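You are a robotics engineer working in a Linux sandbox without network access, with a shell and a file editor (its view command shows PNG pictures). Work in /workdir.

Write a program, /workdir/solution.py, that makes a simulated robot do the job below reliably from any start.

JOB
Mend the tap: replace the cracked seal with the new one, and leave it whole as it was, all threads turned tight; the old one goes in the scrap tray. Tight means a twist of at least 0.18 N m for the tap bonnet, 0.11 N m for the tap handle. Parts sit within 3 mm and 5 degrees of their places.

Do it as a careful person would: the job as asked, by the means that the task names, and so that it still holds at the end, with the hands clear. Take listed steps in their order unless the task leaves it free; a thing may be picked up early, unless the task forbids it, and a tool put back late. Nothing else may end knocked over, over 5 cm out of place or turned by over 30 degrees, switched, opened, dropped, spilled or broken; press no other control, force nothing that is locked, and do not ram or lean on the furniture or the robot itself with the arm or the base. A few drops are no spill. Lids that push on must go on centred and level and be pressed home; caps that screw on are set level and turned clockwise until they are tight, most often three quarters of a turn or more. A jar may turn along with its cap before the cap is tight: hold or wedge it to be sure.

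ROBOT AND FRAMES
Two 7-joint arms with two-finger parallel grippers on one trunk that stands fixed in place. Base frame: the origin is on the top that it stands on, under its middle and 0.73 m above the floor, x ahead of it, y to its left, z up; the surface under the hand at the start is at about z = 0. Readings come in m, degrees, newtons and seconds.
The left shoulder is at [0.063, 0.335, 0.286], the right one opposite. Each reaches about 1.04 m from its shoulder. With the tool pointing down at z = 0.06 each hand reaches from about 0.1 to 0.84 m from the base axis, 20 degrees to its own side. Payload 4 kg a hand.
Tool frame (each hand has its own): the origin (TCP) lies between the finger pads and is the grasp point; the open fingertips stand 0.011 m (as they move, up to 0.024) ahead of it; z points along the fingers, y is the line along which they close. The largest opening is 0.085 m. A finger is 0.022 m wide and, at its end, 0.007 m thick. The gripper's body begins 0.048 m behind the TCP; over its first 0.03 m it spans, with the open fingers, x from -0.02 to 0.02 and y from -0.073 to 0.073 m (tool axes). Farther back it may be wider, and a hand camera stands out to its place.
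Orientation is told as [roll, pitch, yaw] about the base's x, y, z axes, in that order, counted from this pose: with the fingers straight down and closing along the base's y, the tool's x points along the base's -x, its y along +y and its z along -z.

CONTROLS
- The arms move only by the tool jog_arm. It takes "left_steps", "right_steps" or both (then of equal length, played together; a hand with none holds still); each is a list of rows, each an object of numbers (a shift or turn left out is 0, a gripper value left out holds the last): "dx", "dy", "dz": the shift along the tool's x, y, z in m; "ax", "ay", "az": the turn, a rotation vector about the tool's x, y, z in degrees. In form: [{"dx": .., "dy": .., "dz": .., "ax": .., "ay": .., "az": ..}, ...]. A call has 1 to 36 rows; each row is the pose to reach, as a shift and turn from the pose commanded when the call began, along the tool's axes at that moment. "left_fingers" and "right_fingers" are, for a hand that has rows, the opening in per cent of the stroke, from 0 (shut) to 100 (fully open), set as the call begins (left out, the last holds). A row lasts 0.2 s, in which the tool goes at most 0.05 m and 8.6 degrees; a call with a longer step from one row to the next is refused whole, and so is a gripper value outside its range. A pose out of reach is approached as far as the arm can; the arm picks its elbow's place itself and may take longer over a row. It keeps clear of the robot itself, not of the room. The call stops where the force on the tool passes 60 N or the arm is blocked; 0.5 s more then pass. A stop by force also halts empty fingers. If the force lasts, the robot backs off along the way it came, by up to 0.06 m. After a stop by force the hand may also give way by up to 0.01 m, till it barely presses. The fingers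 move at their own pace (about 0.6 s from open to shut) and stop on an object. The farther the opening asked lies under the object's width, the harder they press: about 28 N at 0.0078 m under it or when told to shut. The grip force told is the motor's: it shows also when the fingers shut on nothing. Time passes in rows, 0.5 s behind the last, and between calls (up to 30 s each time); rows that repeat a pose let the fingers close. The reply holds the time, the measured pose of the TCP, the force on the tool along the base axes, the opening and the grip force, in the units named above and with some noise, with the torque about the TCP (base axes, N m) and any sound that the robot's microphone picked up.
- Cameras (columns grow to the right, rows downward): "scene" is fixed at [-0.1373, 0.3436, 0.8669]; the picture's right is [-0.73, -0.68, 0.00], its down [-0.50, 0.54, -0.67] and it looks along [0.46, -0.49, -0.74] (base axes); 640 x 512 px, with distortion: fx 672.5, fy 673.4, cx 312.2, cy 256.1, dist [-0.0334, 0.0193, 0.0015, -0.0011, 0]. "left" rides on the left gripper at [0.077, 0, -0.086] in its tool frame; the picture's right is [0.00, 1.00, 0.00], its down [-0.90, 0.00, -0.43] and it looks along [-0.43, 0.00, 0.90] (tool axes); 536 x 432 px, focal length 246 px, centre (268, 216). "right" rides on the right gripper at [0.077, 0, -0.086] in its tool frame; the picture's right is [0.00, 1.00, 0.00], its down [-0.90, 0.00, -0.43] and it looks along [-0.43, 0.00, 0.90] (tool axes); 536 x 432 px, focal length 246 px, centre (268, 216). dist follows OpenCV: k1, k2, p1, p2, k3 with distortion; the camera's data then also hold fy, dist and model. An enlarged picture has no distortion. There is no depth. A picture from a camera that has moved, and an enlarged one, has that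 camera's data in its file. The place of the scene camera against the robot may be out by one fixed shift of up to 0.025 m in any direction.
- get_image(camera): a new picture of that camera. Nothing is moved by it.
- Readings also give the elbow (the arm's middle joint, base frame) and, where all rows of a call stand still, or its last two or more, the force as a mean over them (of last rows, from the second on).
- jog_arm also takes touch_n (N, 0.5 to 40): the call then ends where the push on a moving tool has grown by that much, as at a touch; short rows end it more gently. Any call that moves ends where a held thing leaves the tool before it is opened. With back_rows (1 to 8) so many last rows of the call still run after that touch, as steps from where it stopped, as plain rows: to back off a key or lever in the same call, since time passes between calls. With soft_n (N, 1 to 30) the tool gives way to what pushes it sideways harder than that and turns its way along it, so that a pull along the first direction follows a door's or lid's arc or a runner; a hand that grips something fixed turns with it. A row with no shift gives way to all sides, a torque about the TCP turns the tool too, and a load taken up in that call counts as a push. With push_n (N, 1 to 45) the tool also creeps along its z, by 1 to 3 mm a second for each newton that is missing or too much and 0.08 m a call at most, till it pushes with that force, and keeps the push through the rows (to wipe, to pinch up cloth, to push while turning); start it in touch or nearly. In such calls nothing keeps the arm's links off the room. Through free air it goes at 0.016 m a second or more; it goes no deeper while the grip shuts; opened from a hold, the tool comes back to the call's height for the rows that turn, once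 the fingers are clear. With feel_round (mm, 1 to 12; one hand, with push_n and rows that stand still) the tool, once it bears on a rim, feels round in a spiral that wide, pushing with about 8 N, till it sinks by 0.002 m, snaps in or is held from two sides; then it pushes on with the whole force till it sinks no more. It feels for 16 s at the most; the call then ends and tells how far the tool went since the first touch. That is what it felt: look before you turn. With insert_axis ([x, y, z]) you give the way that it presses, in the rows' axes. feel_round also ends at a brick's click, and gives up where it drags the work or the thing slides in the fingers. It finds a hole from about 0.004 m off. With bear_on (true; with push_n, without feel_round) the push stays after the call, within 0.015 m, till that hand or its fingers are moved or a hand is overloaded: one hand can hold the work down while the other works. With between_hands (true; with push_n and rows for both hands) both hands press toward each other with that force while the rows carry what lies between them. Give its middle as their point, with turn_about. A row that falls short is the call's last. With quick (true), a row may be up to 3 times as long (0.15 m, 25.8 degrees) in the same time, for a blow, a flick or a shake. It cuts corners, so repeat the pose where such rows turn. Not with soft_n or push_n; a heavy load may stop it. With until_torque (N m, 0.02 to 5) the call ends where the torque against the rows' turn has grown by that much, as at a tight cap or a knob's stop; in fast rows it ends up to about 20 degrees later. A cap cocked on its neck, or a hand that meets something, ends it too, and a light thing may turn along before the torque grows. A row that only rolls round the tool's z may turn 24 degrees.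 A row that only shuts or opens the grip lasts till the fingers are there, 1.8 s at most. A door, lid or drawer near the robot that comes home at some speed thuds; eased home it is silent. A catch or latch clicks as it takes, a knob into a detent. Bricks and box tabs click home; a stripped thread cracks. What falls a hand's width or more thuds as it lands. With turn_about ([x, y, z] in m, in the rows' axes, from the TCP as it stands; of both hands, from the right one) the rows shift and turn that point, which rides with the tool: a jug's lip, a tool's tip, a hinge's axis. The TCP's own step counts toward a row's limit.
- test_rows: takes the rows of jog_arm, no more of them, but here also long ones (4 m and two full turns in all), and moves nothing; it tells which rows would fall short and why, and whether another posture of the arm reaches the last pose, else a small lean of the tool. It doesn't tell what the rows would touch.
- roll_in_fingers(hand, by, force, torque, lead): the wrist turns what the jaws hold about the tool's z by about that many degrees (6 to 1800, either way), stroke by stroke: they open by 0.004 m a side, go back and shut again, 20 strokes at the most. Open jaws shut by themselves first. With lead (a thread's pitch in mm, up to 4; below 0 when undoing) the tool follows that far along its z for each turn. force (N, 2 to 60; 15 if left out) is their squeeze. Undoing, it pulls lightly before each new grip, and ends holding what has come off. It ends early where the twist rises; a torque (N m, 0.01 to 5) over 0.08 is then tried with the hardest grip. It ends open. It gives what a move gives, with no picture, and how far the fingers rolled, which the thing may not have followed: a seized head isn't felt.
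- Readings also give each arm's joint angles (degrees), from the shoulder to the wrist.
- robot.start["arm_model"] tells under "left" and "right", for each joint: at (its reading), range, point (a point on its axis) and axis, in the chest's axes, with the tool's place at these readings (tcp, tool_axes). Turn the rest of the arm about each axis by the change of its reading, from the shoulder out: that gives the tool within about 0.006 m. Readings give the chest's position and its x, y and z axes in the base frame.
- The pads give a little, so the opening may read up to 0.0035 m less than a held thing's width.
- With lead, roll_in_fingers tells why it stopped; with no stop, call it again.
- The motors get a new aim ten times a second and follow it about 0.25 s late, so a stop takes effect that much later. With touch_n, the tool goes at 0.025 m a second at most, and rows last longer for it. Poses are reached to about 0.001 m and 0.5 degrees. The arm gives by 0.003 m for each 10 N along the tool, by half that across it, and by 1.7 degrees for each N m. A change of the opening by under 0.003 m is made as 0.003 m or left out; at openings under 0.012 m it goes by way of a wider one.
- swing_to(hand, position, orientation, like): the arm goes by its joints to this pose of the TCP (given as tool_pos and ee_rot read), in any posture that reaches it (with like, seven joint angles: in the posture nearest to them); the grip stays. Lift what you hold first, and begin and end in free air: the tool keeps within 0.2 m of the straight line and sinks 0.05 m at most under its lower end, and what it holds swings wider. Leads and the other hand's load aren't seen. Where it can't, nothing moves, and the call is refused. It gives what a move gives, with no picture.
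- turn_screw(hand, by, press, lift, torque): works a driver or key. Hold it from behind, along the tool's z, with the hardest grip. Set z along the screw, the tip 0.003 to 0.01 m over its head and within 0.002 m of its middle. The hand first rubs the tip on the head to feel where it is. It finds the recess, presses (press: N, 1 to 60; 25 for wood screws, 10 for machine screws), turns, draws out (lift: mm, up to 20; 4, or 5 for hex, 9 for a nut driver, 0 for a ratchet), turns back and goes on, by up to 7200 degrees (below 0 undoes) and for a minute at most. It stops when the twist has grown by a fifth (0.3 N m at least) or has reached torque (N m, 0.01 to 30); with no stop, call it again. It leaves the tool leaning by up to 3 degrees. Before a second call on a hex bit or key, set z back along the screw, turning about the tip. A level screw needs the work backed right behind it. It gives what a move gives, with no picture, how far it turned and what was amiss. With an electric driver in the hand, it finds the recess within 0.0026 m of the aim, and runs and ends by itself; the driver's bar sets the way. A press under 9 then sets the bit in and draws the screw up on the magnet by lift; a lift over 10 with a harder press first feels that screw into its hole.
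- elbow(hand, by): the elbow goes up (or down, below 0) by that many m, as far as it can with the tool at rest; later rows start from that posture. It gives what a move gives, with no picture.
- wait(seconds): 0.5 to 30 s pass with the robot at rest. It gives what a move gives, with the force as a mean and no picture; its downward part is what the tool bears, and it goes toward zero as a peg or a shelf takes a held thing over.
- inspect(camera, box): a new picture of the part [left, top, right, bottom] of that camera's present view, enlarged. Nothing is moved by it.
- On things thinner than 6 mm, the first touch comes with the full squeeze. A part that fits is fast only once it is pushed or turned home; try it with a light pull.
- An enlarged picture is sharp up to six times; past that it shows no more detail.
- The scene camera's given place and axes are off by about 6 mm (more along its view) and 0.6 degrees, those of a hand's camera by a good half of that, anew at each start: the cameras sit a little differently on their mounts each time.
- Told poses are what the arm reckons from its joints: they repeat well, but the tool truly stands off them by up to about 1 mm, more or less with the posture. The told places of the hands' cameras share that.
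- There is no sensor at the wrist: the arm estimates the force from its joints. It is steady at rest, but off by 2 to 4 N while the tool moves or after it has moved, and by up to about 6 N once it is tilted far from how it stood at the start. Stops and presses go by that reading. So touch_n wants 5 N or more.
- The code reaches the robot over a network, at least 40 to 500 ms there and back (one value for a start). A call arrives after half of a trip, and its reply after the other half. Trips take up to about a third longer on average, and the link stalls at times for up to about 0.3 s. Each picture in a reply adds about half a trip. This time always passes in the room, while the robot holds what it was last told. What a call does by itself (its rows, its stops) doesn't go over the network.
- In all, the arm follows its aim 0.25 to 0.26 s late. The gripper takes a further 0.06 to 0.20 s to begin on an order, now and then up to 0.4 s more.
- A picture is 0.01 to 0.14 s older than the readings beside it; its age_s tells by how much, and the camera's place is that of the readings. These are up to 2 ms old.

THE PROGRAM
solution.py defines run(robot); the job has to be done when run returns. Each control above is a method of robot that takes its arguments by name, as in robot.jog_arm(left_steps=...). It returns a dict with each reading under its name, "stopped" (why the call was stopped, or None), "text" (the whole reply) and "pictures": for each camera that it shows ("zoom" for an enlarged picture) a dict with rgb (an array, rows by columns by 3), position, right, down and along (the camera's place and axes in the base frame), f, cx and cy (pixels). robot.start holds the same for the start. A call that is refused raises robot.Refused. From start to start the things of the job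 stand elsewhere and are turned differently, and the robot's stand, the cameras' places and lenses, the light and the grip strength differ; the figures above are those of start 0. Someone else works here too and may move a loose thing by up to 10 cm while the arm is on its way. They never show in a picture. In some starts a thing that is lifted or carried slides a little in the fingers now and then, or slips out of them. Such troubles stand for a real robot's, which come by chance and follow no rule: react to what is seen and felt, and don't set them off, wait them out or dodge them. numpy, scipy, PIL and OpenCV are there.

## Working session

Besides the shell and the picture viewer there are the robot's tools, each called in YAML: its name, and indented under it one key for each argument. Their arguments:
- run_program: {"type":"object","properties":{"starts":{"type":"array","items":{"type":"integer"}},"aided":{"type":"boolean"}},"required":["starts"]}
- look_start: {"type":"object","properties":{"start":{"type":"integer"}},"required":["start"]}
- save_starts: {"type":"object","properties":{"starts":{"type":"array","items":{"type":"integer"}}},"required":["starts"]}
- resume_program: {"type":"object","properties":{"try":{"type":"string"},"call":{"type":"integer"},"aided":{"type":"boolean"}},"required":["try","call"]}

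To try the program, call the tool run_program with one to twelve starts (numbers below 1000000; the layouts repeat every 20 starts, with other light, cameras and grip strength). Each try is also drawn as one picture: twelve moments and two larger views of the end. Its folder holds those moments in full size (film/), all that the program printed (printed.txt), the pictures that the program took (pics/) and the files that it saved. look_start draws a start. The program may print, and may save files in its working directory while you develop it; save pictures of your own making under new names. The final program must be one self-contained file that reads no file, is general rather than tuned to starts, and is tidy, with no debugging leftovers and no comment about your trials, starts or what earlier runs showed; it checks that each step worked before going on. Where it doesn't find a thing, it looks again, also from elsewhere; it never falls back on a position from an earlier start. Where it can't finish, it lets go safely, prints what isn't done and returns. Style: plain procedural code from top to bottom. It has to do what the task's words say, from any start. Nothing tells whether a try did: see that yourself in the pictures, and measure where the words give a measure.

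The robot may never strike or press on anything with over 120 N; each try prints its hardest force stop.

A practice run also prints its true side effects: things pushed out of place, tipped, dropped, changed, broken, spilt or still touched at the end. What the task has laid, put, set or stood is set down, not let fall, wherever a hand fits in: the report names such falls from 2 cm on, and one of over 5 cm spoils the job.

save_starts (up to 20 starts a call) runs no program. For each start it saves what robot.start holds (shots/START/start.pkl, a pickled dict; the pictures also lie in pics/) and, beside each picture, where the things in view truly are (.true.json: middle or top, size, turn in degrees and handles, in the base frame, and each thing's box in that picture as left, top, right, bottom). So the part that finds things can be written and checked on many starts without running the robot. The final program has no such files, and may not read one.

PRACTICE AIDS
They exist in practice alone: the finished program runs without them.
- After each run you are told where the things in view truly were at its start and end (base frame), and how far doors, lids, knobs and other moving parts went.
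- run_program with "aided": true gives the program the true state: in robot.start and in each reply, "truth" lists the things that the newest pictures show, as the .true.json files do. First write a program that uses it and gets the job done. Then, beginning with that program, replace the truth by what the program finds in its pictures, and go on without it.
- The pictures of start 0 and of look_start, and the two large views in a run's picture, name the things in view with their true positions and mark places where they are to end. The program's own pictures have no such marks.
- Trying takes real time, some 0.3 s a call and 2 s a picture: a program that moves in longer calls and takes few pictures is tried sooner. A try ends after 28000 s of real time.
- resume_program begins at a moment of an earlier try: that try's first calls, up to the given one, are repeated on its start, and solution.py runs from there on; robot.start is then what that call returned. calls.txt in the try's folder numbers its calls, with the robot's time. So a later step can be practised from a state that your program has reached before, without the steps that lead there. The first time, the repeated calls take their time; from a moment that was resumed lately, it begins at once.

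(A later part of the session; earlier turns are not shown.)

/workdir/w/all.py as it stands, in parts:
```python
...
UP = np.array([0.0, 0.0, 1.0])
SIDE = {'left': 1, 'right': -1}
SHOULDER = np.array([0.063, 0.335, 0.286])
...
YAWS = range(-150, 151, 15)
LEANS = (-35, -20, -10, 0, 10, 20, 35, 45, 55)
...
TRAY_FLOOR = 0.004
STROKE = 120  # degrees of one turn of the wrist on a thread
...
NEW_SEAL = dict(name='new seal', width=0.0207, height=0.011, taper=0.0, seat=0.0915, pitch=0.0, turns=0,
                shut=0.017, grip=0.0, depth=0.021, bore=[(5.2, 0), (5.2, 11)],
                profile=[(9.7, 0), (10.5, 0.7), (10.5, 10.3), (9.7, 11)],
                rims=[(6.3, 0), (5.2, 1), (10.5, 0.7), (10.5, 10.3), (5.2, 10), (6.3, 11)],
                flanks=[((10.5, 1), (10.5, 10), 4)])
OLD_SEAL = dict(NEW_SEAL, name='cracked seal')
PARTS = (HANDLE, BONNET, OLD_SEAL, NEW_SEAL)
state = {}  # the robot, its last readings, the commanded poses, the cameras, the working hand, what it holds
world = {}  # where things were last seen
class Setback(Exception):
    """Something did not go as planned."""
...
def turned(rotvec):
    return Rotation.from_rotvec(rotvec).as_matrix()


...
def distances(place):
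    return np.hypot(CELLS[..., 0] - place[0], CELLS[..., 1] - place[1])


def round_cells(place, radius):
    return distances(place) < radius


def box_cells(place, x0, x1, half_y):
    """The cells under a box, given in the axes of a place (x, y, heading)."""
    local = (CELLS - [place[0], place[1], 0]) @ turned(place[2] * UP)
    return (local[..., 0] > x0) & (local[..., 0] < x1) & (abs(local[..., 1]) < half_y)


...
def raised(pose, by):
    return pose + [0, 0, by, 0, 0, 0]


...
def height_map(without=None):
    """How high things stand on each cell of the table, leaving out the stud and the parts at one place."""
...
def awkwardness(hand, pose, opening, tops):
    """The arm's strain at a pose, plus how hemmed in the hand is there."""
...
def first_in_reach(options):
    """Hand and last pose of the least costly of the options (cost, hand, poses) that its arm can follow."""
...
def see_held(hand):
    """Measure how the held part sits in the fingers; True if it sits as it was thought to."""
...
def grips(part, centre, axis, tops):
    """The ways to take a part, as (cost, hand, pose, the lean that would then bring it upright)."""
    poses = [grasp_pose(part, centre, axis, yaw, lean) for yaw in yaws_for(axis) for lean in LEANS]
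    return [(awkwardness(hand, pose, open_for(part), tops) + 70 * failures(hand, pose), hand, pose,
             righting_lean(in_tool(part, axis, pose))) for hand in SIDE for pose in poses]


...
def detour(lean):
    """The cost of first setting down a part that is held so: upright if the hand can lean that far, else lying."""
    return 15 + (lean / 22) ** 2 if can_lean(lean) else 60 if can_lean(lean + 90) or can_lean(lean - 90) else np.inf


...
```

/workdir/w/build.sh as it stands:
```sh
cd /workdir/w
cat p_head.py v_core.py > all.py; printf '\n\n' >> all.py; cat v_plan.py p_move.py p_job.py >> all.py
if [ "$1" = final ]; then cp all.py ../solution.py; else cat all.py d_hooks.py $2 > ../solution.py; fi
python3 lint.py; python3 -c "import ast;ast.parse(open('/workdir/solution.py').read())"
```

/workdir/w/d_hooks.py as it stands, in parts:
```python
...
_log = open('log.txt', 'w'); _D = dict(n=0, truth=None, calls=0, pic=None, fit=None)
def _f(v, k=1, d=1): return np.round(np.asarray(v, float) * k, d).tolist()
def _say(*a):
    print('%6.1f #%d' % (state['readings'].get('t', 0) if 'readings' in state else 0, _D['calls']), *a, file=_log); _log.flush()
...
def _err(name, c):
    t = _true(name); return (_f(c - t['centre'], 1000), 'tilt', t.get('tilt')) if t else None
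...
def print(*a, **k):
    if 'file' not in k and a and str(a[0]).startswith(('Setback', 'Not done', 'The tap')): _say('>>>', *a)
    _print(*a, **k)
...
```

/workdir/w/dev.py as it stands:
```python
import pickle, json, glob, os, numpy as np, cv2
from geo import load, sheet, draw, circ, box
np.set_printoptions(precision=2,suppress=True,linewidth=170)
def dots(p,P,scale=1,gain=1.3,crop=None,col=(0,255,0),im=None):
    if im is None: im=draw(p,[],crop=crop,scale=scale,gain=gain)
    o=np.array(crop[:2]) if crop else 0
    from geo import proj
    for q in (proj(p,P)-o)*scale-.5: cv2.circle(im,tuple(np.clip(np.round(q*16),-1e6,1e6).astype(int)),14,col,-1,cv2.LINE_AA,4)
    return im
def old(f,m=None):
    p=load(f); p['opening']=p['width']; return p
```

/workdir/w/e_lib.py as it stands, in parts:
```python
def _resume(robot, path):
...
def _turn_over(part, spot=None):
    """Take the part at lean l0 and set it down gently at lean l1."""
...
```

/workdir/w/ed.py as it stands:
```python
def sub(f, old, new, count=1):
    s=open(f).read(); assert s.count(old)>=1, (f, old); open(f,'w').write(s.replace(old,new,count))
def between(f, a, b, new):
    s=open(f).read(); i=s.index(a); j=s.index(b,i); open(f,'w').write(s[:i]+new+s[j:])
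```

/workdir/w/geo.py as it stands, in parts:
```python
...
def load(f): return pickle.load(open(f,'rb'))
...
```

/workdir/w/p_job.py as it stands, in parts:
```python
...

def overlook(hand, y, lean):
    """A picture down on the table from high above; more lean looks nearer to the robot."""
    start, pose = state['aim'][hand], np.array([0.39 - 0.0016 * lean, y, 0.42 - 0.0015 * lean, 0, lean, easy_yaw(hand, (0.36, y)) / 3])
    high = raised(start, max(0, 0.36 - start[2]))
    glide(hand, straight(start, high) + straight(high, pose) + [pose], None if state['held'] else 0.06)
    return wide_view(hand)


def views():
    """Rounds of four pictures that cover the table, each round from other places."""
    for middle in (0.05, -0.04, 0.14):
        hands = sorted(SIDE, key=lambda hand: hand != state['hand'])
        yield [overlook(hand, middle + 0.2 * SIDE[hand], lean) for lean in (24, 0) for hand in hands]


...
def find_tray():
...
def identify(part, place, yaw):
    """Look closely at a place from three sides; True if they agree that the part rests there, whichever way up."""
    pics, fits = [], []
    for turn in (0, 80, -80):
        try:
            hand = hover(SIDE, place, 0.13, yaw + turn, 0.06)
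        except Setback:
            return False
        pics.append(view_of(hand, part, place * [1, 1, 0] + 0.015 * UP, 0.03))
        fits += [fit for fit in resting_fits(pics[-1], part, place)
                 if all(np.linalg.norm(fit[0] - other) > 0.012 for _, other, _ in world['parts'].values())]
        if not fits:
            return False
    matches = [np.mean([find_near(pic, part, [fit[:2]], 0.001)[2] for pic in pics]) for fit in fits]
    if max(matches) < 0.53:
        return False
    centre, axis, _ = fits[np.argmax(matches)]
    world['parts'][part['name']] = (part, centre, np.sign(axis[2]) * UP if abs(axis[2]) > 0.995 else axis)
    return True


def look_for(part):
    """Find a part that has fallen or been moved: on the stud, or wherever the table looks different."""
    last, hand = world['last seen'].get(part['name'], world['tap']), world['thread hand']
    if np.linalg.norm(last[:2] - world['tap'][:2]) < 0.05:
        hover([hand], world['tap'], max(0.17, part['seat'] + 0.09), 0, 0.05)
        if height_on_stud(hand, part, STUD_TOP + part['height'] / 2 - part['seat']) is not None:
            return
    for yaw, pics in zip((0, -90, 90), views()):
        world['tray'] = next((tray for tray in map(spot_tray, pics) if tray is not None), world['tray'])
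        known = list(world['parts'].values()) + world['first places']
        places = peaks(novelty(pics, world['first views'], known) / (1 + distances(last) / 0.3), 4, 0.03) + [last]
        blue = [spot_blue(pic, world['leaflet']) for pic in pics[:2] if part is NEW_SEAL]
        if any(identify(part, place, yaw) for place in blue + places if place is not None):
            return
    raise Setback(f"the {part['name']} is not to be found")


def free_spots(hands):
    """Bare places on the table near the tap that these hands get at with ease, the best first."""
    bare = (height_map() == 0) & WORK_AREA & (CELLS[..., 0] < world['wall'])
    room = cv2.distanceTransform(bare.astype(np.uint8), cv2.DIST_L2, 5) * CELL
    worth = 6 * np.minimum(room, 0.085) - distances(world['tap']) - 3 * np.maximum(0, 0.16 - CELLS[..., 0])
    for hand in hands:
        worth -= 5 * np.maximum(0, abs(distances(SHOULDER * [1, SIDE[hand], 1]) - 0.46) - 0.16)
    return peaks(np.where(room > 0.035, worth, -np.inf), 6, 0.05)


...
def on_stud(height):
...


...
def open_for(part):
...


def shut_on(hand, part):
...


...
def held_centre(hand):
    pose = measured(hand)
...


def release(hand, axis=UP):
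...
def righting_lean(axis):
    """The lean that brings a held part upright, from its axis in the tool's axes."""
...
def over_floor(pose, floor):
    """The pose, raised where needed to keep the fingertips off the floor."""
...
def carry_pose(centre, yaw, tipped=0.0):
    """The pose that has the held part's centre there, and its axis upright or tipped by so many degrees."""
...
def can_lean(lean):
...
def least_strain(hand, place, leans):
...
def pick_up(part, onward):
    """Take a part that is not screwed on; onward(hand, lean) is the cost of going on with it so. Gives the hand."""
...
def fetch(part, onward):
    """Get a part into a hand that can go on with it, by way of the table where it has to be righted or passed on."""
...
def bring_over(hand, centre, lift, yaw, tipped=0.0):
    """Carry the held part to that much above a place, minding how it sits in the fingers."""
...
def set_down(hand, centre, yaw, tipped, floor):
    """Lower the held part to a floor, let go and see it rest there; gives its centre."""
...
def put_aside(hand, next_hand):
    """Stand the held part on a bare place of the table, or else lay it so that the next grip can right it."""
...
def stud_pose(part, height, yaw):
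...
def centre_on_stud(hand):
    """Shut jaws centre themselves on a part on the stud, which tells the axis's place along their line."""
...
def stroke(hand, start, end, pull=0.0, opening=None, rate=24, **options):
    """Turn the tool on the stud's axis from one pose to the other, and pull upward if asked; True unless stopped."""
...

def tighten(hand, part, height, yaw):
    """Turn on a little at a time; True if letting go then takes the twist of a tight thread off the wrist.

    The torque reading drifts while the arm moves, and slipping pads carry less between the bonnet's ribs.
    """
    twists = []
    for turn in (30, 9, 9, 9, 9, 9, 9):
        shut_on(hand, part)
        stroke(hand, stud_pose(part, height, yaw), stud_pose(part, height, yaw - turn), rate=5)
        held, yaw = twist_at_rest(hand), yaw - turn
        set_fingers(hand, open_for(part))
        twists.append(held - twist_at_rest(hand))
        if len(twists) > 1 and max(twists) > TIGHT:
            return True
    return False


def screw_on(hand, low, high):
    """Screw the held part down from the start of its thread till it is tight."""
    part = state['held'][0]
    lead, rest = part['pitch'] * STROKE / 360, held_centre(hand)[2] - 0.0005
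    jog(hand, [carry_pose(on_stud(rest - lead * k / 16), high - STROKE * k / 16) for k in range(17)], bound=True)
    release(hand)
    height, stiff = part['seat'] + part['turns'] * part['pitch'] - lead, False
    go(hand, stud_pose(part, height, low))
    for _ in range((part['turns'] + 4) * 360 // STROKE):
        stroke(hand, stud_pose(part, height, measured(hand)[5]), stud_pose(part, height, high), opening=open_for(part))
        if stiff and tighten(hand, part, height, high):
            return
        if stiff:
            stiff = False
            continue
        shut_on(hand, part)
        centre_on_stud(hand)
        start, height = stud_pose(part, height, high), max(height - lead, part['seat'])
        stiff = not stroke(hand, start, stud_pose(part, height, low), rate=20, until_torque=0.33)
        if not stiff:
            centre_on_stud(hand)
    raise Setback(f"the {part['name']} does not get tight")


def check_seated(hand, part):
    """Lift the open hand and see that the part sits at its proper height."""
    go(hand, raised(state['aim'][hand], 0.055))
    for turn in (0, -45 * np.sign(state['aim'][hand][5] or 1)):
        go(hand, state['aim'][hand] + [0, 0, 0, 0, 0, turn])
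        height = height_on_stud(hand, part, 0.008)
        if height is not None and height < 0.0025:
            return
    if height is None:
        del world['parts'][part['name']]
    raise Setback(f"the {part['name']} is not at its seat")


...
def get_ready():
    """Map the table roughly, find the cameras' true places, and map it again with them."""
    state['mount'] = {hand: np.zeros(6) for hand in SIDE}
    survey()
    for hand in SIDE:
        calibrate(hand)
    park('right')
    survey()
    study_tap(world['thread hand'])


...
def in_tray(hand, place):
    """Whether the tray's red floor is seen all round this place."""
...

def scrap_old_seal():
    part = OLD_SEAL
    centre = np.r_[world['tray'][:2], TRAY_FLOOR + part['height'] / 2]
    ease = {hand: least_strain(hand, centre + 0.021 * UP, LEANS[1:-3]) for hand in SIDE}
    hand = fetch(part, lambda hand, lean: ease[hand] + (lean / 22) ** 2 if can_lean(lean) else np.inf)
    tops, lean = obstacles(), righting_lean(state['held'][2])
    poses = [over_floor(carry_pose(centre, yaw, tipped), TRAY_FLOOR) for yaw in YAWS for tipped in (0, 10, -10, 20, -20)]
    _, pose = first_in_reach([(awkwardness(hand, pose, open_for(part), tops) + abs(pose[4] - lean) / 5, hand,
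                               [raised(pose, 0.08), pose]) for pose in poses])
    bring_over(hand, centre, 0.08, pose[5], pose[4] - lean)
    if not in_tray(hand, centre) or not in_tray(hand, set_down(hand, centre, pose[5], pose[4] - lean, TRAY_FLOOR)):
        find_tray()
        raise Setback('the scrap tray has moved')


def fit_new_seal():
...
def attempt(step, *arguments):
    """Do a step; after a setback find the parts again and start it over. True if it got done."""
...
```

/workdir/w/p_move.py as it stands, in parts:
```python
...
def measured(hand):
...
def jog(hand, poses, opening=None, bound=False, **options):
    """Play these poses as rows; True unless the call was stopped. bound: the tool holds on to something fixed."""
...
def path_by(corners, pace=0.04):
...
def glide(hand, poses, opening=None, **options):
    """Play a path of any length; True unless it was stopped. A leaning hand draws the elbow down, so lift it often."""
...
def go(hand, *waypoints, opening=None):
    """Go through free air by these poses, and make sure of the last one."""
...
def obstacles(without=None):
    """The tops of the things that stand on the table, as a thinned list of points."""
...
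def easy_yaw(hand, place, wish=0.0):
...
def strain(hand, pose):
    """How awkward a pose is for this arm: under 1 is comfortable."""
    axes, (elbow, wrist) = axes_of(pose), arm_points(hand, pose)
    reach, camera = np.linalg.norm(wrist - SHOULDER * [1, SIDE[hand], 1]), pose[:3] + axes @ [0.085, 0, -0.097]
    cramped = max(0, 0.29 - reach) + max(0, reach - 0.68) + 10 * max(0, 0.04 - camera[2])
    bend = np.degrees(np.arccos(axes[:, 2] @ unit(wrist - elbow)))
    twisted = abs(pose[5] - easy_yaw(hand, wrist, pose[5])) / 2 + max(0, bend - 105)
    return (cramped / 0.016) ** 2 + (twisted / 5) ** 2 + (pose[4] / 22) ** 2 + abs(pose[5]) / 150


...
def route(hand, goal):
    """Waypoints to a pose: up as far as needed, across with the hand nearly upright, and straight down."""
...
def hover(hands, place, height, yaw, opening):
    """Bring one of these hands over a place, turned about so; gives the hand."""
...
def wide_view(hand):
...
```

```bash
cd /workdir/runs; grep -B28 -m1 "would meet" 029_start11/log.txt | cut -c1-190; echo; grep -v "jog" 029_start11/log.txt | cut -c1-190 | grep -B4 -A10 ">>> Setback: the bonnet" | grep -v wide; echo; grep -B8 -A14 "blocked" 029_start24/log.txt | cut -c1-200
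```

```text
 343.2 #151 plan left [227.0, -207.0, 28.0] [0.0, -0.2, 0.0] cost 0.3
 343.2 #152   jog l travel 13 [228.2, -206.4, 108.3] [-0.2, -0.1, 0.0] F [-0.5, -1.8, 0.2] Tz -0.07 w 20.3 8.6 el 0.55  
 348.0 #153 held cracked seal match 0.75 [0.7, -0.4, 19.0] [-0.4, -0.6] was [0.5, 0.1, 18.9] [-0.2, -0.7] err ([-1.5, 0.1, 0.3], 'tilt', 0) 022_held_cracked_seal
 348.0 #154   jog l bring_ove 2 [228.2, -206.3, 108.6] [-0.2, -0.1, 0.1] F [-0.6, -1.8, 0.2] Tz -0.06 w 20.3 8.5 el 0.55  
 349.6 #155 wide 023_wide_left
 349.6 #155 in_tray True [226.8, -206.6, 9.5]
 349.6 #156   jog l feel_to 28 [227.4, -206.4, 29.1] [-0.3, -0.7, 0.0] F [-0.7, -0.5, 3.8] Tz -0.02 w 20.3 8.4 el 0.51  
 356.4 #157   jog l set_finge 1 [227.5, -206.6, 27.2] [0.2, -0.7, 0.0] F [-1.9, -1.6, 0.7] Tz 0.03 w 33.9 0.1 el 0.51  
 357.8 #158   jog l set_down 3 [228.2, -206.4, 77.7] [0.2, -0.7, 0.0] F [-1.0, -1.8, -0.4] Tz -0.07 w 33.9 0.0 el 0.53  
 359.1 #159 see cracked seal match 0.90 [227.6, -206.8, 9.5] [-0.0, -0.0, 1.0] moved [0.8, -0.1, -0.0] err ([-0.4, 0.2, 0.5], 'tilt', 0) 024_see_cracked_seal
 359.1 #160 wide 025_wide_left
 359.1 #160 in_tray True [227.6, -206.8, 9.5]
 359.1 #160 STEP []
 359.1 #160 fit_new_seal []
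 359.1 #160 put_on_stud ['new seal']
 359.1 #160 pick_up ['new seal']
 359.1 #161   jog l travel 22 [279.8, 551.0, 418.1] [0.1, 0.4, 100.1] F [-1.2, -1.0, 0.4] Tz -0.03 w 33.9 0.0 el 0.71  
 366.0 #162 plan right [152.0, 236.0, 27.0] [0.0, 0.0, 15.0] cost 0.2
 366.0 #163   jog r travel 23 [150.1, 236.8, 78.5] [0.2, 0.2, 15.2] F [-0.3, 1.1, 0.2] Tz 0.16 w 33.1 0.1 el 0.51  
 372.0 #164 see new seal match 0.96 [152.7, 238.1, 5.5] [-0.0, 0.0, 1.0] moved [0.5, 1.9, 0.0] err ([-0.3, 0.1, -0.5], 'tilt', 0) 026_see_new_seal
 372.0 #165   jog r pick_up 2 [152.8, 238.6, 78.2] [0.0, 0.0, 15.0] F [0.0, -0.5, -0.4] Tz 0.06 w 33.1 0.1 el 0.51  
 373.7 #166   jog r feel_to 11 [153.5, 237.1, 25.6] [-0.1, 0.0, 15.0] F [0.6, -1.8, 0.5] Tz 0.26 w 33.1 0.1 el 0.49  
 376.7 #167 see new seal match 0.97 [152.6, 237.9, 5.6] [0.0, 0.0, 1.0] moved [-0.0, -0.2, 0.0] err ([-0.4, -0.1, -0.4], 'tilt', 0) 027_see_new_seal
 376.7 #168   jog r pick_up 2 [152.7, 238.5, 26.2] [0.0, 0.0, 15.0] F [1.2, -1.3, 1.0] Tz 0.03 w 33.1 0.0 el 0.49  
 378.3 #169   jog r feel_to 1 [152.6, 238.7, 27.3] [0.0, -0.1, 15.0] F [1.2, -1.2, 1.1] Tz 0.12 w 33.1 0.1 el 0.49  
 379.2 #170   jog r set_finge 1 [152.7, 238.8, 27.2] [0.0, -0.1, 15.0] F [1.0, -1.3, 1.2] Tz 0.08 w 19.1 5.1 el 0.49  
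 380.4 #171   jog r feel_to 5 [152.5, 238.9, 47.2] [0.0, 0.0, 15.0] F [-0.5, -2.8, 1.3] Tz -0.04 w 19.1 4.6 el 0.5  
 382.2 #172 held new seal match 0.95 [0.5, 0.4, 20.8] [-0.9, 0.9] was [0.3, -0.0, 21.6] [-0.4, 0.2] err ([-0.1, 0.2, 0.4], 'tilt', 1) 028_held_new_seal
 382.2 #173   test right hand would fall short: row 1, 2 (row 1: the arm would meet the other arm; short by 0.057 m and 0.0 degrees; another posture 

 463.6 #240 put_on_stud ['bonnet']
 463.6 #240 pick_up ['bonnet']
 463.6 #241 plan right [468.0, 136.0, 28.0] [0.0, 0.0, -45.0] cost 0.3
 469.0 #243 see bonnet match 0.27 [477.3, 125.5, 11.5] [0.01, -0.0, 1.0] moved [9.1, -10.2, -0.0] err ([-47.7, -55.5, -0.5], 'tilt', 0) 068_see_bonnet
 469.0 #243 >>> Setback: the bonnet is not where it should be.
 469.0 #243 free_the_hand []
 472.7 #244 look_for ['bonnet']
 485.7 #252 peaks [([530.0, 178.0], 0.53), ([172.0, 58.0], 0.17), ([-56.0, 358.0], 0.1), ([166.0, 88.0], 0.09)]
 485.7 #252 identify ['bonnet']
 490.6 #254 plan left [530.0, 178.0, 130.0] [0.0, 0.0, 30.0] cost 3.0
 493.9 #256 see bonnet match 0.85 [525.0, 181.5, 11.5] [0.0, 0.0, 1.0] moved [-5.0, 3.5, 0.0] err ([-0.0, 0.5, -0.5], 'tilt', 0) 073_see_bonnet

 396.7 #166   jog r feel_to 10 [179.0, 307.7, 26.9] [-0.1, 0.2, -150.0] F [-0.7, -0.1, 1.1] Tz 0.11 w 33.3 0.0 el 0.43  
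 399.7 #167 see new seal match 0.00 [178.7, 307.8, 5.7] [0.0, -0.0, 1.0] moved [0.0, 0.0, 0.0] err ([-72.3, -63.2, -0.3], 'tilt', 0) 027_see_new_seal
 399.7 #167 >>> Setback: the new seal is not where it should be.
 399.7 #167 free_the_hand []
 399.7 #168   jog r feel_to 12 [179.1, 307.7, 87.5] [-0.2, 0.3, -150.1] F [0.3, -1.1, -0.8] Tz 0.01 w 33.3 0.1 el 0.46  
 403.8 #168 look_for ['new seal']
 403.8 #169   jog r overlook 28 [177.8, 306.5, 329.7] [-0.4, 0.3, -150.1] F [0.0, -0.3, 0.4] Tz 0.25 w 60.5 0.1 el 0.49  
 407.9 #170 wide 028_wide_right
 407.9 #171   jog l overlook 15 [306.5, 443.2, 406.9] [0.2, 8.5, 68.3] F [-1.6, -1.1, 0.2] Tz 0.0 w 60.0 0.1 el 0.71 stopped in row 7 (left hand): the arm was blocked (arm near the other arm); the com
 414.3 #172 wide 029_wide_left
 414.3 #173   jog r overlook 22 [177.7, 306.5, 329.6] [-0.3, 0.3, -150.1] F [-0.3, 0.0, 0.3] Tz 0.26 w 60.5 0.0 el 0.49  
 416.1 #174 wide 030_wide_right
 416.1 #175   jog l overlook 10 [354.9, 330.8, 414.4] [0.2, 3.3, 35.0] F [-0.2, -0.7, 1.0] Tz -0.1 w 60.0 0.1 el 0.71  
 419.2 #176 wide 031_wide_left
 419.2 #176 peaks [([254.0, 370.0], 0.49), ([240.0, -8.0], 0.33), ([198.0, 170.0], 0.27), ([30.0, 380.0], 0.26)]
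 419.2 #176 identify ['new seal']
 419.2 #177   jog r travel 23 [279.8, -550.2, 419.8] [-0.2, 0.0, -100.0] F [-0.8, -1.6, -0.6] Tz 0.02 w 60.5 0.0 el 0.58  
 427.5 #178    swing_to right [0.06, -0.33, 0.71] [279.9, -550.2, 420.1] [-53.3, -0.1, -7.9, 85.9, -0.1, 94.2, 125.4] 
 434.2 #179 plan left [253.0, 370.0, 190.0] [0.0, 0.0, 60.0] cost 6.9
 434.2 #180   jog l travel 8 [252.9, 369.0, 189.9] [-0.3, 0.3, 60.1] F [-0.5, -1.4, 0.8] Tz 0.05 w 60.0 0.0 el 0.7  
 437.4 #181 see new seal match 0.99 [251.1, 370.2, 5.5] [-0.0, -0.01, 1.0] moved [-2.3, 0.0, -0.0] err ([0.1, -0.8, -0.5], 'tilt', 0) 032_see_new_seal
 437.4 #181 see new seal match 0.39 [252.8, 369.0, 10.5] [0.99, -0.1, -0.0] moved [-0.5, -1.2, -0.0] err ([1.8, -2.0, 4.5], 'tilt', 0) 033_see_new_seal
 437.4 #181 see new seal match 0.99 [251.1, 370.3, 5.2] [-0.01, -0.02, 1.0] moved [0.0, 0.1, -0.3] err ([0.1, -0.7, -0.8], 'tilt', 0) 034_see_new_seal
```

```bash
cd /workdir/runs; python3 - <<'E'
import glob,re,ast
for d in sorted(glob.glob('029_*'))+sorted(glob.glob('02[12]_*')):
    L=open(d+'/log.txt').read().split('\n'); out=[]
    on=False
    for l in L:
        if ' screw_on [' in l: on=True; tot=0; yaw=None; s=[]; first=True
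        elif on and ('check_seated' in l or 'Setback' in l): on=False; out.append(s)
        elif on and ' jog ' in l:
            m=re.search(r'\] \[(.*?)\] F .* w ([\d.]+) ([\d.-]+)',l); y=float(m.group(1).split(',')[2]); f=float(m.group(3))
            if first: tot=120; first=False
            elif f>10 and yaw is not None: tot+=yaw-y
            yaw=y
            if 'torque grew' in l: s.append(round(tot))
    print(d,out)
E
```

```text
029_start10 [[1103], [2166]]
029_start11 [[1113], [2166]]
029_start13 [[1100], [2163]]
029_start15 [[1101], [2166]]
029_start18 [[1187], [2162]]
029_start19 [[1120], [2171]]
029_start20 [[1103], [2148]]
029_start21 [[1102], [2163]]
029_start22 [[1107], [2160]]
029_start23 [[1100, 1201], [2166]]
029_start24 [[1101], [2166]]
029_start25 [[1103], [2165]]
021_start14 []
021_start28 []
021_start8 [[1202, 1207], [2165, 2167]]
021_start9 [[1100, 1119], [1239, 1480, 2154, 2161]]
022_start12 [[1112, 1114], [2163, 2166]]
022_start14 [[1115, 1115], [2165, 2167]]
022_start16 [[1115, 1120], [651, 694], [2162, 2163]]
022_start17 [[1095, 1109], [2163, 2165]]
```

```bash
cd /workdir/w; python3 - <<'E'
from ed import *
between('p_job.py','def screw_on(','def check_seated(','''def screw_on(hand, low, high):
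    """Screw the held part down from the start of its thread: all its turns, and on till it is tight."""
    part = state['held'][0]
    lead, rest = part['pitch'] * STROKE / 360, held_centre(hand)[2] - 0.0005
    jog(hand, [carry_pose(on_stud(rest - lead * k / 16), high - STROKE * k / 16) for k in range(17)], bound=True)
    release(hand)
    to_go = 360 * part['turns'] - STROKE
    go(hand, stud_pose(part, part['seat'] + part['pitch'] * to_go / 360, low))
    for _ in range((part['turns'] + 4) * 360 // STROKE):
        height = part['seat'] + part['pitch'] * max(to_go, 0) / 360
        start = stud_pose(part, height, high)
        stroke(hand, stud_pose(part, height, measured(hand)[5]), start, opening=open_for(part))
        if to_go > 15:
            shut_on(hand, part)
            centre_on_stud(hand)
            end = stud_pose(part, max(height - lead, part['seat']), low)
            if stroke(hand, stud_pose(part, height, high), end, rate=20, until_torque=0.33):
                centre_on_stud(hand)
            to_go -= high - measured(hand)[5]
        elif tighten(hand, part, high):
            return
    raise Setback(f"the {part['name']} does not get tight")


''')
sub('p_job.py',"""        start = stud_pose(part, height, high)
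        stroke(hand, stud_pose(part, height, measured(hand)[5]), start, opening=open_for(part))
""","""        stroke(hand, stud_pose(part, height, measured(hand)[5]), stud_pose(part, height, high), opening=open_for(part))
""")
sub('p_job.py',"def tighten(hand, part, height, yaw):","def tighten(hand, part, yaw):")
sub('p_job.py',"for turn in (30, 9, 9, 9, 9, 9, 9):","for turn in (50, 9, 9, 9, 9, 9, 9):")
sub('p_job.py',"stroke(hand, stud_pose(part, height, yaw), stud_pose(part, height, yaw - turn), rate=5)","stroke(hand, stud_pose(part, part['seat'], yaw), stud_pose(part, part['seat'], yaw - turn), rate=5)")
between('p_job.py','def overlook(','def views(','''def overlook(hand, y, lean):
    """A picture down on the table from high above; more lean looks nearer to the robot."""
    pose = np.array([0.39 - 0.0016 * lean, y, 0.42 - 0.0015 * lean, 0, lean, easy_yaw(hand, (0.36, y)) / 3])
    waypoints = route(hand, pose) if state['aim'][hand][2] < 0.35 else [pose]
    glide(hand, path_by([state['aim'][hand], *waypoints]) + [pose], None if state['held'] else 0.06)
    return wide_view(hand)


''')
sub('p_job.py',"""    for hand in hands:
        worth -= 5 * np.maximum(0, abs(distances(SHOULDER * [1, SIDE[hand], 1]) - 0.46) - 0.16)
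""","""    for hand in SIDE:
        out = distances(SHOULDER * [1, SIDE[hand], 1])
        worth -= 5 * np.maximum(0, abs(out - 0.46) - 0.16 if hand in hands else 0.19 - out)
""")
sub('p_job.py',"""    for turn in (0, 80, -80):
        try:
            hand = hover(SIDE, place, 0.13, yaw + turn, 0.06)""","""    for turn in (0, 60, 120):
        try:
            hand = hover(SIDE, place, 0.13, (yaw + turn) * SIDE[state['hand']], 0.06)""")
sub('p_job.py',"zip((0, -90, 90), views())","zip((0, 30, -30), views())")
sub('p_move.py',"""    cramped = max(0, 0.29 - reach) + max(0, reach - 0.68) + 10 * max(0, 0.04 - camera[2])
""","""    cramped = max(0, 0.29 - reach) + max(0, reach - 0.68) + 10 * max(0, 0.04 - camera[2])
    cramped += max(0, 0.15 - np.linalg.norm((camera - SHOULDER * [1, -SIDE[hand], 1])[:2]))
""")
between('p_job.py','def scrap_old_seal(','    tops, lean = obstacles(), righting','''def lies_in_tray(part):
    centre = world['parts'].get(part['name'], (None, UP))[1]
    return centre[2] < 0.02 and box_cells(world['tray'], -0.06, 0.06, 0.045)[round_cells(centre, 0.004)].all()


def scrap_old_seal():
    part = OLD_SEAL
    centre = np.r_[world['tray'][:2], TRAY_FLOOR + part['height'] / 2]
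    ease = {hand: least_strain(hand, centre + 0.021 * UP, LEANS[1:-3]) for hand in SIDE}
    try:
        hand = fetch(part, lambda hand, lean: ease[hand] + (lean / 22) ** 2 if can_lean(lean) else np.inf)
    except Setback:
        if lies_in_tray(part):
            return
        raise
''')
E
sh build.sh; grep -n "def scrap_old_seal" -A24 p_job.py; ls ../runs/029_start10/ck* ../runs/029_start11/ck*; grep -n "" ../runs/029_start11/calls.txt | sed -n 135,142p | cut -c1-150
```

```text
undefined set() unused {None} long [1220] lines 1405
502:def scrap_old_seal():
503-    part = OLD_SEAL
504-    centre = np.r_[world['tray'][:2], TRAY_FLOOR + part['height'] / 2]
505-    ease = {hand: least_strain(hand, centre + 0.021 * UP, LEANS[1:-3]) for hand in SIDE}
506-    try:
507-        hand = fetch(part, lambda hand, lean: ease[hand] + (lean / 22) ** 2 if can_lean(lean) else np.inf)
508-    except Setback:
509-        if lies_in_tray(part):
510-            return
511-        raise
512-    tops, lean = obstacles(), righting_lean(state['held'][2])
513-    poses = [over_floor(carry_pose(centre, yaw, tipped), TRAY_FLOOR) for yaw in YAWS for tipped in (0, 10, -10, 20, -20)]
514-    _, pose = first_in_reach([(awkwardness(hand, pose, open_for(part), tops) + abs(pose[4] - lean) / 5, hand,
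515-                               [raised(pose, 0.08), pose]) for pose in poses])
516-    bring_over(hand, centre, 0.08, pose[5], pose[4] - lean)
517-    if not in_tray(hand, centre) or not in_tray(hand, set_down(hand, centre, pose[5], pose[4] - lean, TRAY_FLOOR)):
518-        find_tray()
519-        raise Setback('the scrap tray has moved')
520-
521-
522-def fit_new_seal():
523-    hand = put_on_stud(NEW_SEAL, YAWS)
524-    release(hand)
525-    check_seated(hand, NEW_SEAL)
526-
../runs/029_start10/ck_110.pkl
../runs/029_start10/ck_155.pkl
../runs/029_start10/ck_177.pkl
../runs/029_start10/ck_230.pkl
../runs/029_start10/ck_32.pkl
../runs/029_start10/ck_415.pkl
../runs/029_start11/ck_138.pkl
../runs/029_start11/ck_160.pkl
../runs/029_start11/ck_239.pkl
../runs/029_start11/ck_33.pkl
../runs/029_start11/ck_342.pkl
../runs/029_start11/ck_98.pkl
135:135 316.7 s jog_arm
136:136 318.0 s jog_arm
137:137 319.4 s jog_arm
138:138 319.6 s inspect
139:139 327.5 s jog_arm
140:140 327.9 s test_rows
141:141 331.7 s jog_arm
142:142 332.0 s inspect
```

```bash
cd /workdir/w; python3 - <<'E'
from ed import *
between('p_job.py','def lies_in_tray(','def fit_new_seal(','''def lies_in_tray(part):
    centre = world['parts'].get(part['name'], (part, UP))[1]
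    return centre[2] < 0.02 and box_cells(world['tray'], -0.06, 0.06, 0.045)[round_cells(centre, 0.004)].all()


def lay_in_tray(hand):
    """Set the held seal down in the tray's middle, wherever the tray now stands."""
    for _ in range(3):
        (part, _, axis), tops = state['held'], obstacles()
        centre, lean = np.r_[world['tray'][:2], TRAY_FLOOR + part['height'] / 2], righting_lean(axis)
        poses = [over_floor(carry_pose(centre, yaw, tip), TRAY_FLOOR) for yaw in YAWS for tip in (0, 10, -10, 20, -20)]
        _, pose = first_in_reach([(awkwardness(hand, pose, open_for(part), tops) + abs(pose[4] - lean) / 5, hand,
                                   [raised(pose, 0.08), pose]) for pose in poses])
        bring_over(hand, centre, 0.08, pose[5], pose[4] - lean)
        if not in_tray(hand, centre):
            find_tray()
        elif in_tray(hand, set_down(hand, centre, pose[5], pose[4] - lean, TRAY_FLOOR)):
            return
        else:
            find_tray()
            break
    raise Setback('the scrap tray has moved')


def scrap_old_seal():
    ease = {hand: least_strain(hand, np.r_[world['tray'][:2], 0.03], LEANS[1:-3]) for hand in SIDE}
    try:
        hand = fetch(OLD_SEAL, lambda hand, lean: ease[hand] + (lean / 22) ** 2 if can_lean(lean) else np.inf)
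    except Setback:
        if not lies_in_tray(OLD_SEAL):
            raise
    else:
        lay_in_tray(hand)


''')
E
cat e_lib.py > e23.py; cat >> e23.py <<'E'
def _lose(part):
    world['last seen'][part['name']] = world['parts'].pop(part['name'])[1] + [0.04, -0.05, 0.1]
    look_for(part); c = world['parts'][part['name']]; _say('FOUND', _f(c[1], 1000), _f(c[2], 1, 2), _err(part['name'], c[1]))
def run(robot):
    _resume(robot, '/workdir/runs/029_start11/ck_138.pkl')
    try:
        part = OLD_SEAL
        hand = pick_up(part, lambda h, l: (l / 5) ** 2 + 9 * (h == 'left')); see_held(hand)
        x, y, h = world['tap']; spot = np.r_[x, y, 0] + turned(h * UP) @ [0.015, 0.05, 0.0047 + 0.0055]
        tops = obstacles(); poses = [carry_pose(spot, yaw) for yaw in YAWS]
        _, pose = first_in_reach([(awkwardness(hand, p, open_for(part), tops), hand, [raised(p, .1), p]) for p in poses])
        bring_over(hand, spot, 0.1, pose[5])
        try: set_down(hand, spot, pose[5], 0, 0.0047)
        except Setback as e: _say('SB', e); world['parts'][part['name']] = (part, spot, UP)
        go(hand, raised(state['aim'][hand], .1)); _lose(part)
        hand = pick_up(part, lambda h, l: (l / 5) ** 2); see_held(hand); put_aside(hand, hand)
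        _turn_over(part); _lose(part)
        world['tray'] = world['tray'] + [0.05, 0.05, 0.2]
        attempt(scrap_old_seal)
        _turn_over(NEW_SEAL); world['parts'].pop('new seal'); world['parts']['new seal'] = world['first places'][3]
        attempt(fit_new_seal)
    except Exception: print(_tb.format_exc()[-600:])
    _log.close()
E
sh build.sh x e23.py
```

```text
undefined set() unused {None} long [1220] lines 1415
```

resume_program:
  try: "029_start11"
  call: 138
  aided: true

```text
start 11: the program ran to its end; ended at 337 s after 12 calls; force stops 0; side effects: drip worn is still touched; picture: runs/030_start11/film.png
truly, at the start (base frame, m): new seal middle [0.153, 0.238, 0.006], turned 155.0 degrees; tap bonnet middle [0.27, 0.13, 0.089], turned -90.0 degrees; tap handle middle [0.27, 0.13, 0.154], turned -90.0 degrees; drip scrap top [0.226, -0.207, 0.004], turned -71.0 degrees; leaflet middle [0.521, -0.218, 0.133], turned -73.0 degrees; handle rest middle [0.251, -0.037, 0.017], turned -74.0 degrees; scrap tray middle [0.226, -0.207, 0.013], turned -71.0 degrees
truly, at the end (base frame, m): new seal middle [0.153, 0.238, 0.006], turned 155.0 degrees; tap bonnet middle [0.468, 0.136, 0.012], turned -150.0 degrees; tap handle middle [0.144, 0.066, 0.04], turned -109.0 degrees; cracked seal middle [0.269, 0.13, 0.146], turned -90.0 degrees; drip scrap top [0.226, -0.207, 0.004], turned -71.0 degrees; handle rest middle [0.251, -0.037, 0.017], turned -74.0 degrees; scrap tray middle [0.226, -0.207, 0.013], turned -71.0 degrees; leaflet middle [0.521, -0.218, 0.133], turned -73.0 degrees
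recent call last):
  File "solution.py", line 1546, in run
    _, pose = first_in_reach([(awkwardness(hand, p, open_for(part), tops), hand, [raised(p, .1), p]) for p in poses])
              ~~~~~~~~~~~~~~^^^^^^^^^^^^^^^^^^^^^^^^^^^^^^^^^^^^^^^^^^^^^^^^^^^^^^^^^^^^^^^^^^^^^^^^^^^^^^^^^^^^^^^^^
  File "solution.py", line 1454, in g
    before = state.get('held'); r = f(*a, **k)
                                    ~^^^^^^^^^
  File "solution.py", line 733, in first_in_reach
    raise Setback('neither arm has a clear way to the place')
<run_path>.Setback: neither arm has a clear way to the place
```

```bash
cd /workdir/w; cat > t21.py <<'E'
import sys; exec(open('/workdir/w/all.py').read())
from dev import *
from multiprocessing import Pool
w,s=load(sys.argv[1]); named={p['name']:p for p in PARTS}
world.update(w); state.update(s); world['parts']={n:(named[n],c,a) for n,(_,c,a) in w['parts'].items()}; state['failed']=[]
tops=obstacles(); H=height_map(); tap=world['tap']
def f(a):
    part,x,y=a
    part=named[part]; fl=H[round_cells((x,y),part['width']/2)].max()
    if fl>0.006: return '#'
    c=np.array([x,y,fl+part['height']/2]); best=(np.inf,0)
    for cost,hand,pose,lean in grips(part,c,UP,tops):
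        best=min(best,(cost+detour(lean),lean))
    return '.' if best[0]<25 else 'o' if best[0]<50 else '+' if best[0]<np.inf else 'X'
xs=np.arange(tap[0]+0.16,tap[0]-0.161,-0.02); ys=np.arange(tap[1]+0.2,tap[1]-0.2,-0.0125)
with Pool(4) as P:
    R=[P.map(f,[(n,x,y) for x in xs for y in ys]) for n in ('new seal','bonnet')]
for i in range(len(xs)): print('%.2f'%xs[i],'   '.join(''.join(r[i*len(ys):(i+1)*len(ys)]) for r in R))
E
nproc; time python3 t21.py ../runs/029_start11/ck_138.pkl
```

```text
2
0.43 ......................oX########   ......................o#########
0.41 ...................o.ooo########   ...................o.ooX########
0.39 ...............###.oooooo#######   ..............#####oooooo#######
0.37 .............XX###XXoooooXX#####   .............X#####XoooooX######
0.35 ............#########oo.o...X###   ............#########oooo..o####
0.33 ............#########.......ooo.   ............#########.......ooo.
0.31 .............X#####X......oo####   .............#######......######
0.29 .............oX###X......#######   .............X#####X....########
0.27 ..............#####.....########   ..............#####.....########
0.25 ..............X###X.....########   ..............#####.....########
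0.23 ..............X###X......#######   ..............#####.....########
0.21 ...............###.......#######   ..............#####......#######
0.19 ..........................####..   .........................#######
0.17 .......##.......................   ......####..........###.........
0.15 ......####..........####........   ......####.........#####........
0.13 oo....oo............###.........   oo.....##..........#####........
0.11 ###oo...........................   ####o...........................
real	4m1.170s
user	7m48.031s
sys	0m0.322s
```

View /workdir/runs/030_start11/film.png

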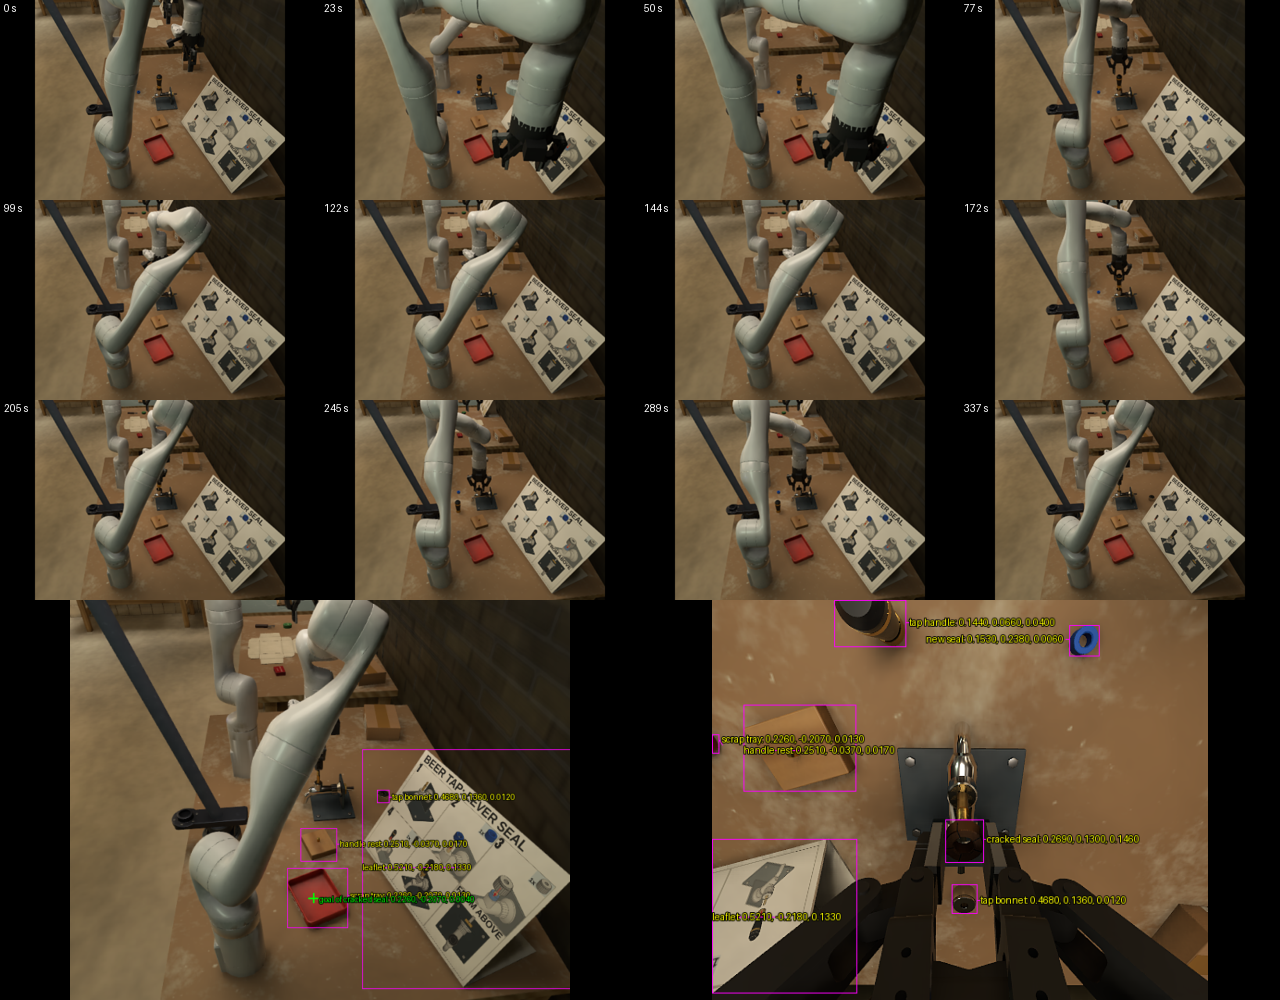

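```bash
cd /workdir/w; python3 - <<'E'
from ed import *
sub('e23.py',"[0.015, 0.05, 0.0047 + 0.0055]","[0.0, 0.053, 0.0047 + 0.0055]")
sub('e23.py',"poses = [carry_pose(spot, yaw) for yaw in YAWS]","poses = [over_floor(carry_pose(spot, yaw, tip), .0047) for yaw in YAWS for tip in (0,10,-10,20,-20,30,-30)]")
sub('e23.py',"bring_over(hand, spot, 0.1, pose[5])","tip = pose[4] - righting_lean(state['held'][2]); bring_over(hand, spot, 0.1, pose[5], tip)")
sub('e23.py',"set_down(hand, spot, pose[5], 0, 0.0047)","set_down(hand, spot, pose[5], tip, 0.0047)")
E
sh build.sh x e23.py
```

```text
undefined set() unused {None} long [1220] lines 1415
```

resume_program:
  try: "029_start11"
  call: 138
  aided: true

```text
start 11: the program ran to its end; ended at 360 s after 22 calls; force stops 0; side effects: drip worn was dropped, not set down; picture: runs/031_start11/film.png
truly, at the start (base frame, m): new seal middle [0.153, 0.238, 0.006], turned 155.0 degrees; tap bonnet middle [0.27, 0.13, 0.089], turned -90.0 degrees; tap handle middle [0.27, 0.13, 0.154], turned -90.0 degrees; drip scrap top [0.226, -0.207, 0.004], turned -71.0 degrees; leaflet middle [0.521, -0.218, 0.133], turned -73.0 degrees; handle rest middle [0.251, -0.037, 0.017], turned -74.0 degrees; scrap tray middle [0.226, -0.207, 0.013], turned -71.0 degrees
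truly, at the end (base frame, m): new seal middle [0.153, 0.238, 0.006], turned 155.0 degrees; tap bonnet middle [0.468, 0.136, 0.012], turned -150.0 degrees; tap handle middle [0.144, 0.066, 0.04], turned -109.0 degrees; cracked seal middle [0.3, 0.103, 0.012], turned -107.0 degrees; drip scrap top [0.226, -0.207, 0.004], turned -71.0 degrees; handle rest middle [0.251, -0.037, 0.017], turned -74.0 degrees; scrap tray middle [0.226, -0.207, 0.013], turned -71.0 degrees; leaflet middle [0.521, -0.218, 0.133], turned -73.0 degrees
360  ['heard: thud']
4, in travel
    go(hand, *route(hand, goal), opening=opening)
    ~~^^^^^^^^^^^^^^^^^^^^^^^^^^^^^^^^^^^^^^^^^^^
  File "solution.py", line 576, in go
    whole = glide(hand, path_by([state['aim'][hand], *waypoints]) + [waypoints[-1]], opening)
  File "solution.py", line 556, in glide
    if not jog(hand, rows, opening if k == 0 else None, **options):
           ~~~^^^^^^^^^^^^^^^^^^^^^^^^^^^^^^^^^^^^^^^^^^^^^^^^^^^^
  File "solution.py", line 535, in jog
    raise Setback(f"the {part['name']} has slipped out of the fingers")
<run_path>.Setback: the cracked seal has slipped out of the fingers
```

```bash
cd /workdir/runs; tail -14 031_start11/log.txt | cut -c1-260
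```

```text
 334.1 #149   jog r feel_to 11 [269.7, 130.4, 165.8] [0.0, -0.1, 0.0] F [-2.0, -0.3, 0.5] Tz -0.09 w 20.7 12.1 el 0.6  
 337.1 #150 held cracked seal match 0.87 [-0.6, 0.5, 19.9] [-0.0, -0.2] was [-0.7, 0.0, 20.8] [-0.7, -0.0] err ([-0.6, -0.1, 0.9], 'tilt', 0) 003_held_cracked_seal
 337.1 #151 plan right [268.0, 190.0, 31.0] [0.0, -20.0, -75.0] cost 1.4
 337.1 #152   jog r travel 17 [267.1, 189.3, 128.8] [0.1, -19.9, -75.1] F [-0.3, 1.0, 1.5] Tz 0.08 w 20.3 10.9 el 0.51  
 342.4 #153 held cracked seal match 0.88 [-0.2, 0.1, 18.8] [-0.3, 0.0] was [-0.6, 0.5, 19.9] [-0.0, -0.2] err ([-0.1, -0.0, 1.2], 'tilt', 20) 004_held_cracked_seal
 342.4 #154   jog r bring_ove 2 [267.9, 188.5, 127.7] [-0.1, -20.4, -75.0] F [-1.1, 1.1, 0.5] Tz 0.04 w 20.3 10.8 el 0.51  
 344.1 #155 held cracked seal match 0.85 [-0.5, 0.3, 18.9] [-0.1, 0.1] was [-0.2, 0.1, 18.8] [-0.3, 0.0] err ([-0.1, 0.8, 0.1], 'tilt', 20) 005_held_cracked_seal
 344.1 #156   jog r bring_ove 2 [268.0, 189.5, 127.7] [-0.1, -20.4, -75.0] F [-1.0, 0.9, 1.2] Tz 0.07 w 20.3 10.5 el 0.51  
 345.7 #157   jog r feel_to 32 [267.6, 189.1, 36.4] [0.0, -20.0, -75.1] F [-0.6, -0.8, 2.0] Tz 0.03 w 20.3 10.6 el 0.47 stopped in row 32 (right hand): the force on the tool changed by as much as was asked; the commanded pose now lies on the row's line, as far
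 353.2 #157 SB the cracked seal does not get down to its place
 353.2 #158   jog r run 4 [267.9, 189.3, 136.9] [0.0, -20.0, -75.1] F [-1.0, -1.2, 0.5] Tz -0.04 w 20.3 10.4 el 0.51  
 354.7 #158 look_for ['cracked seal']
 354.7 #159 plan right [270.0, 129.0, 182.0] [0.0, 0.0, 0.0] cost 0.0
 354.7 #160   jog r travel 17 [270.6, 129.4, 181.9] [-0.2, 0.4, 0.1] F [0.3, -0.7, 2.1] Tz 0.07 w 49.9 0.1 el 0.61  ['heard: thud']
```

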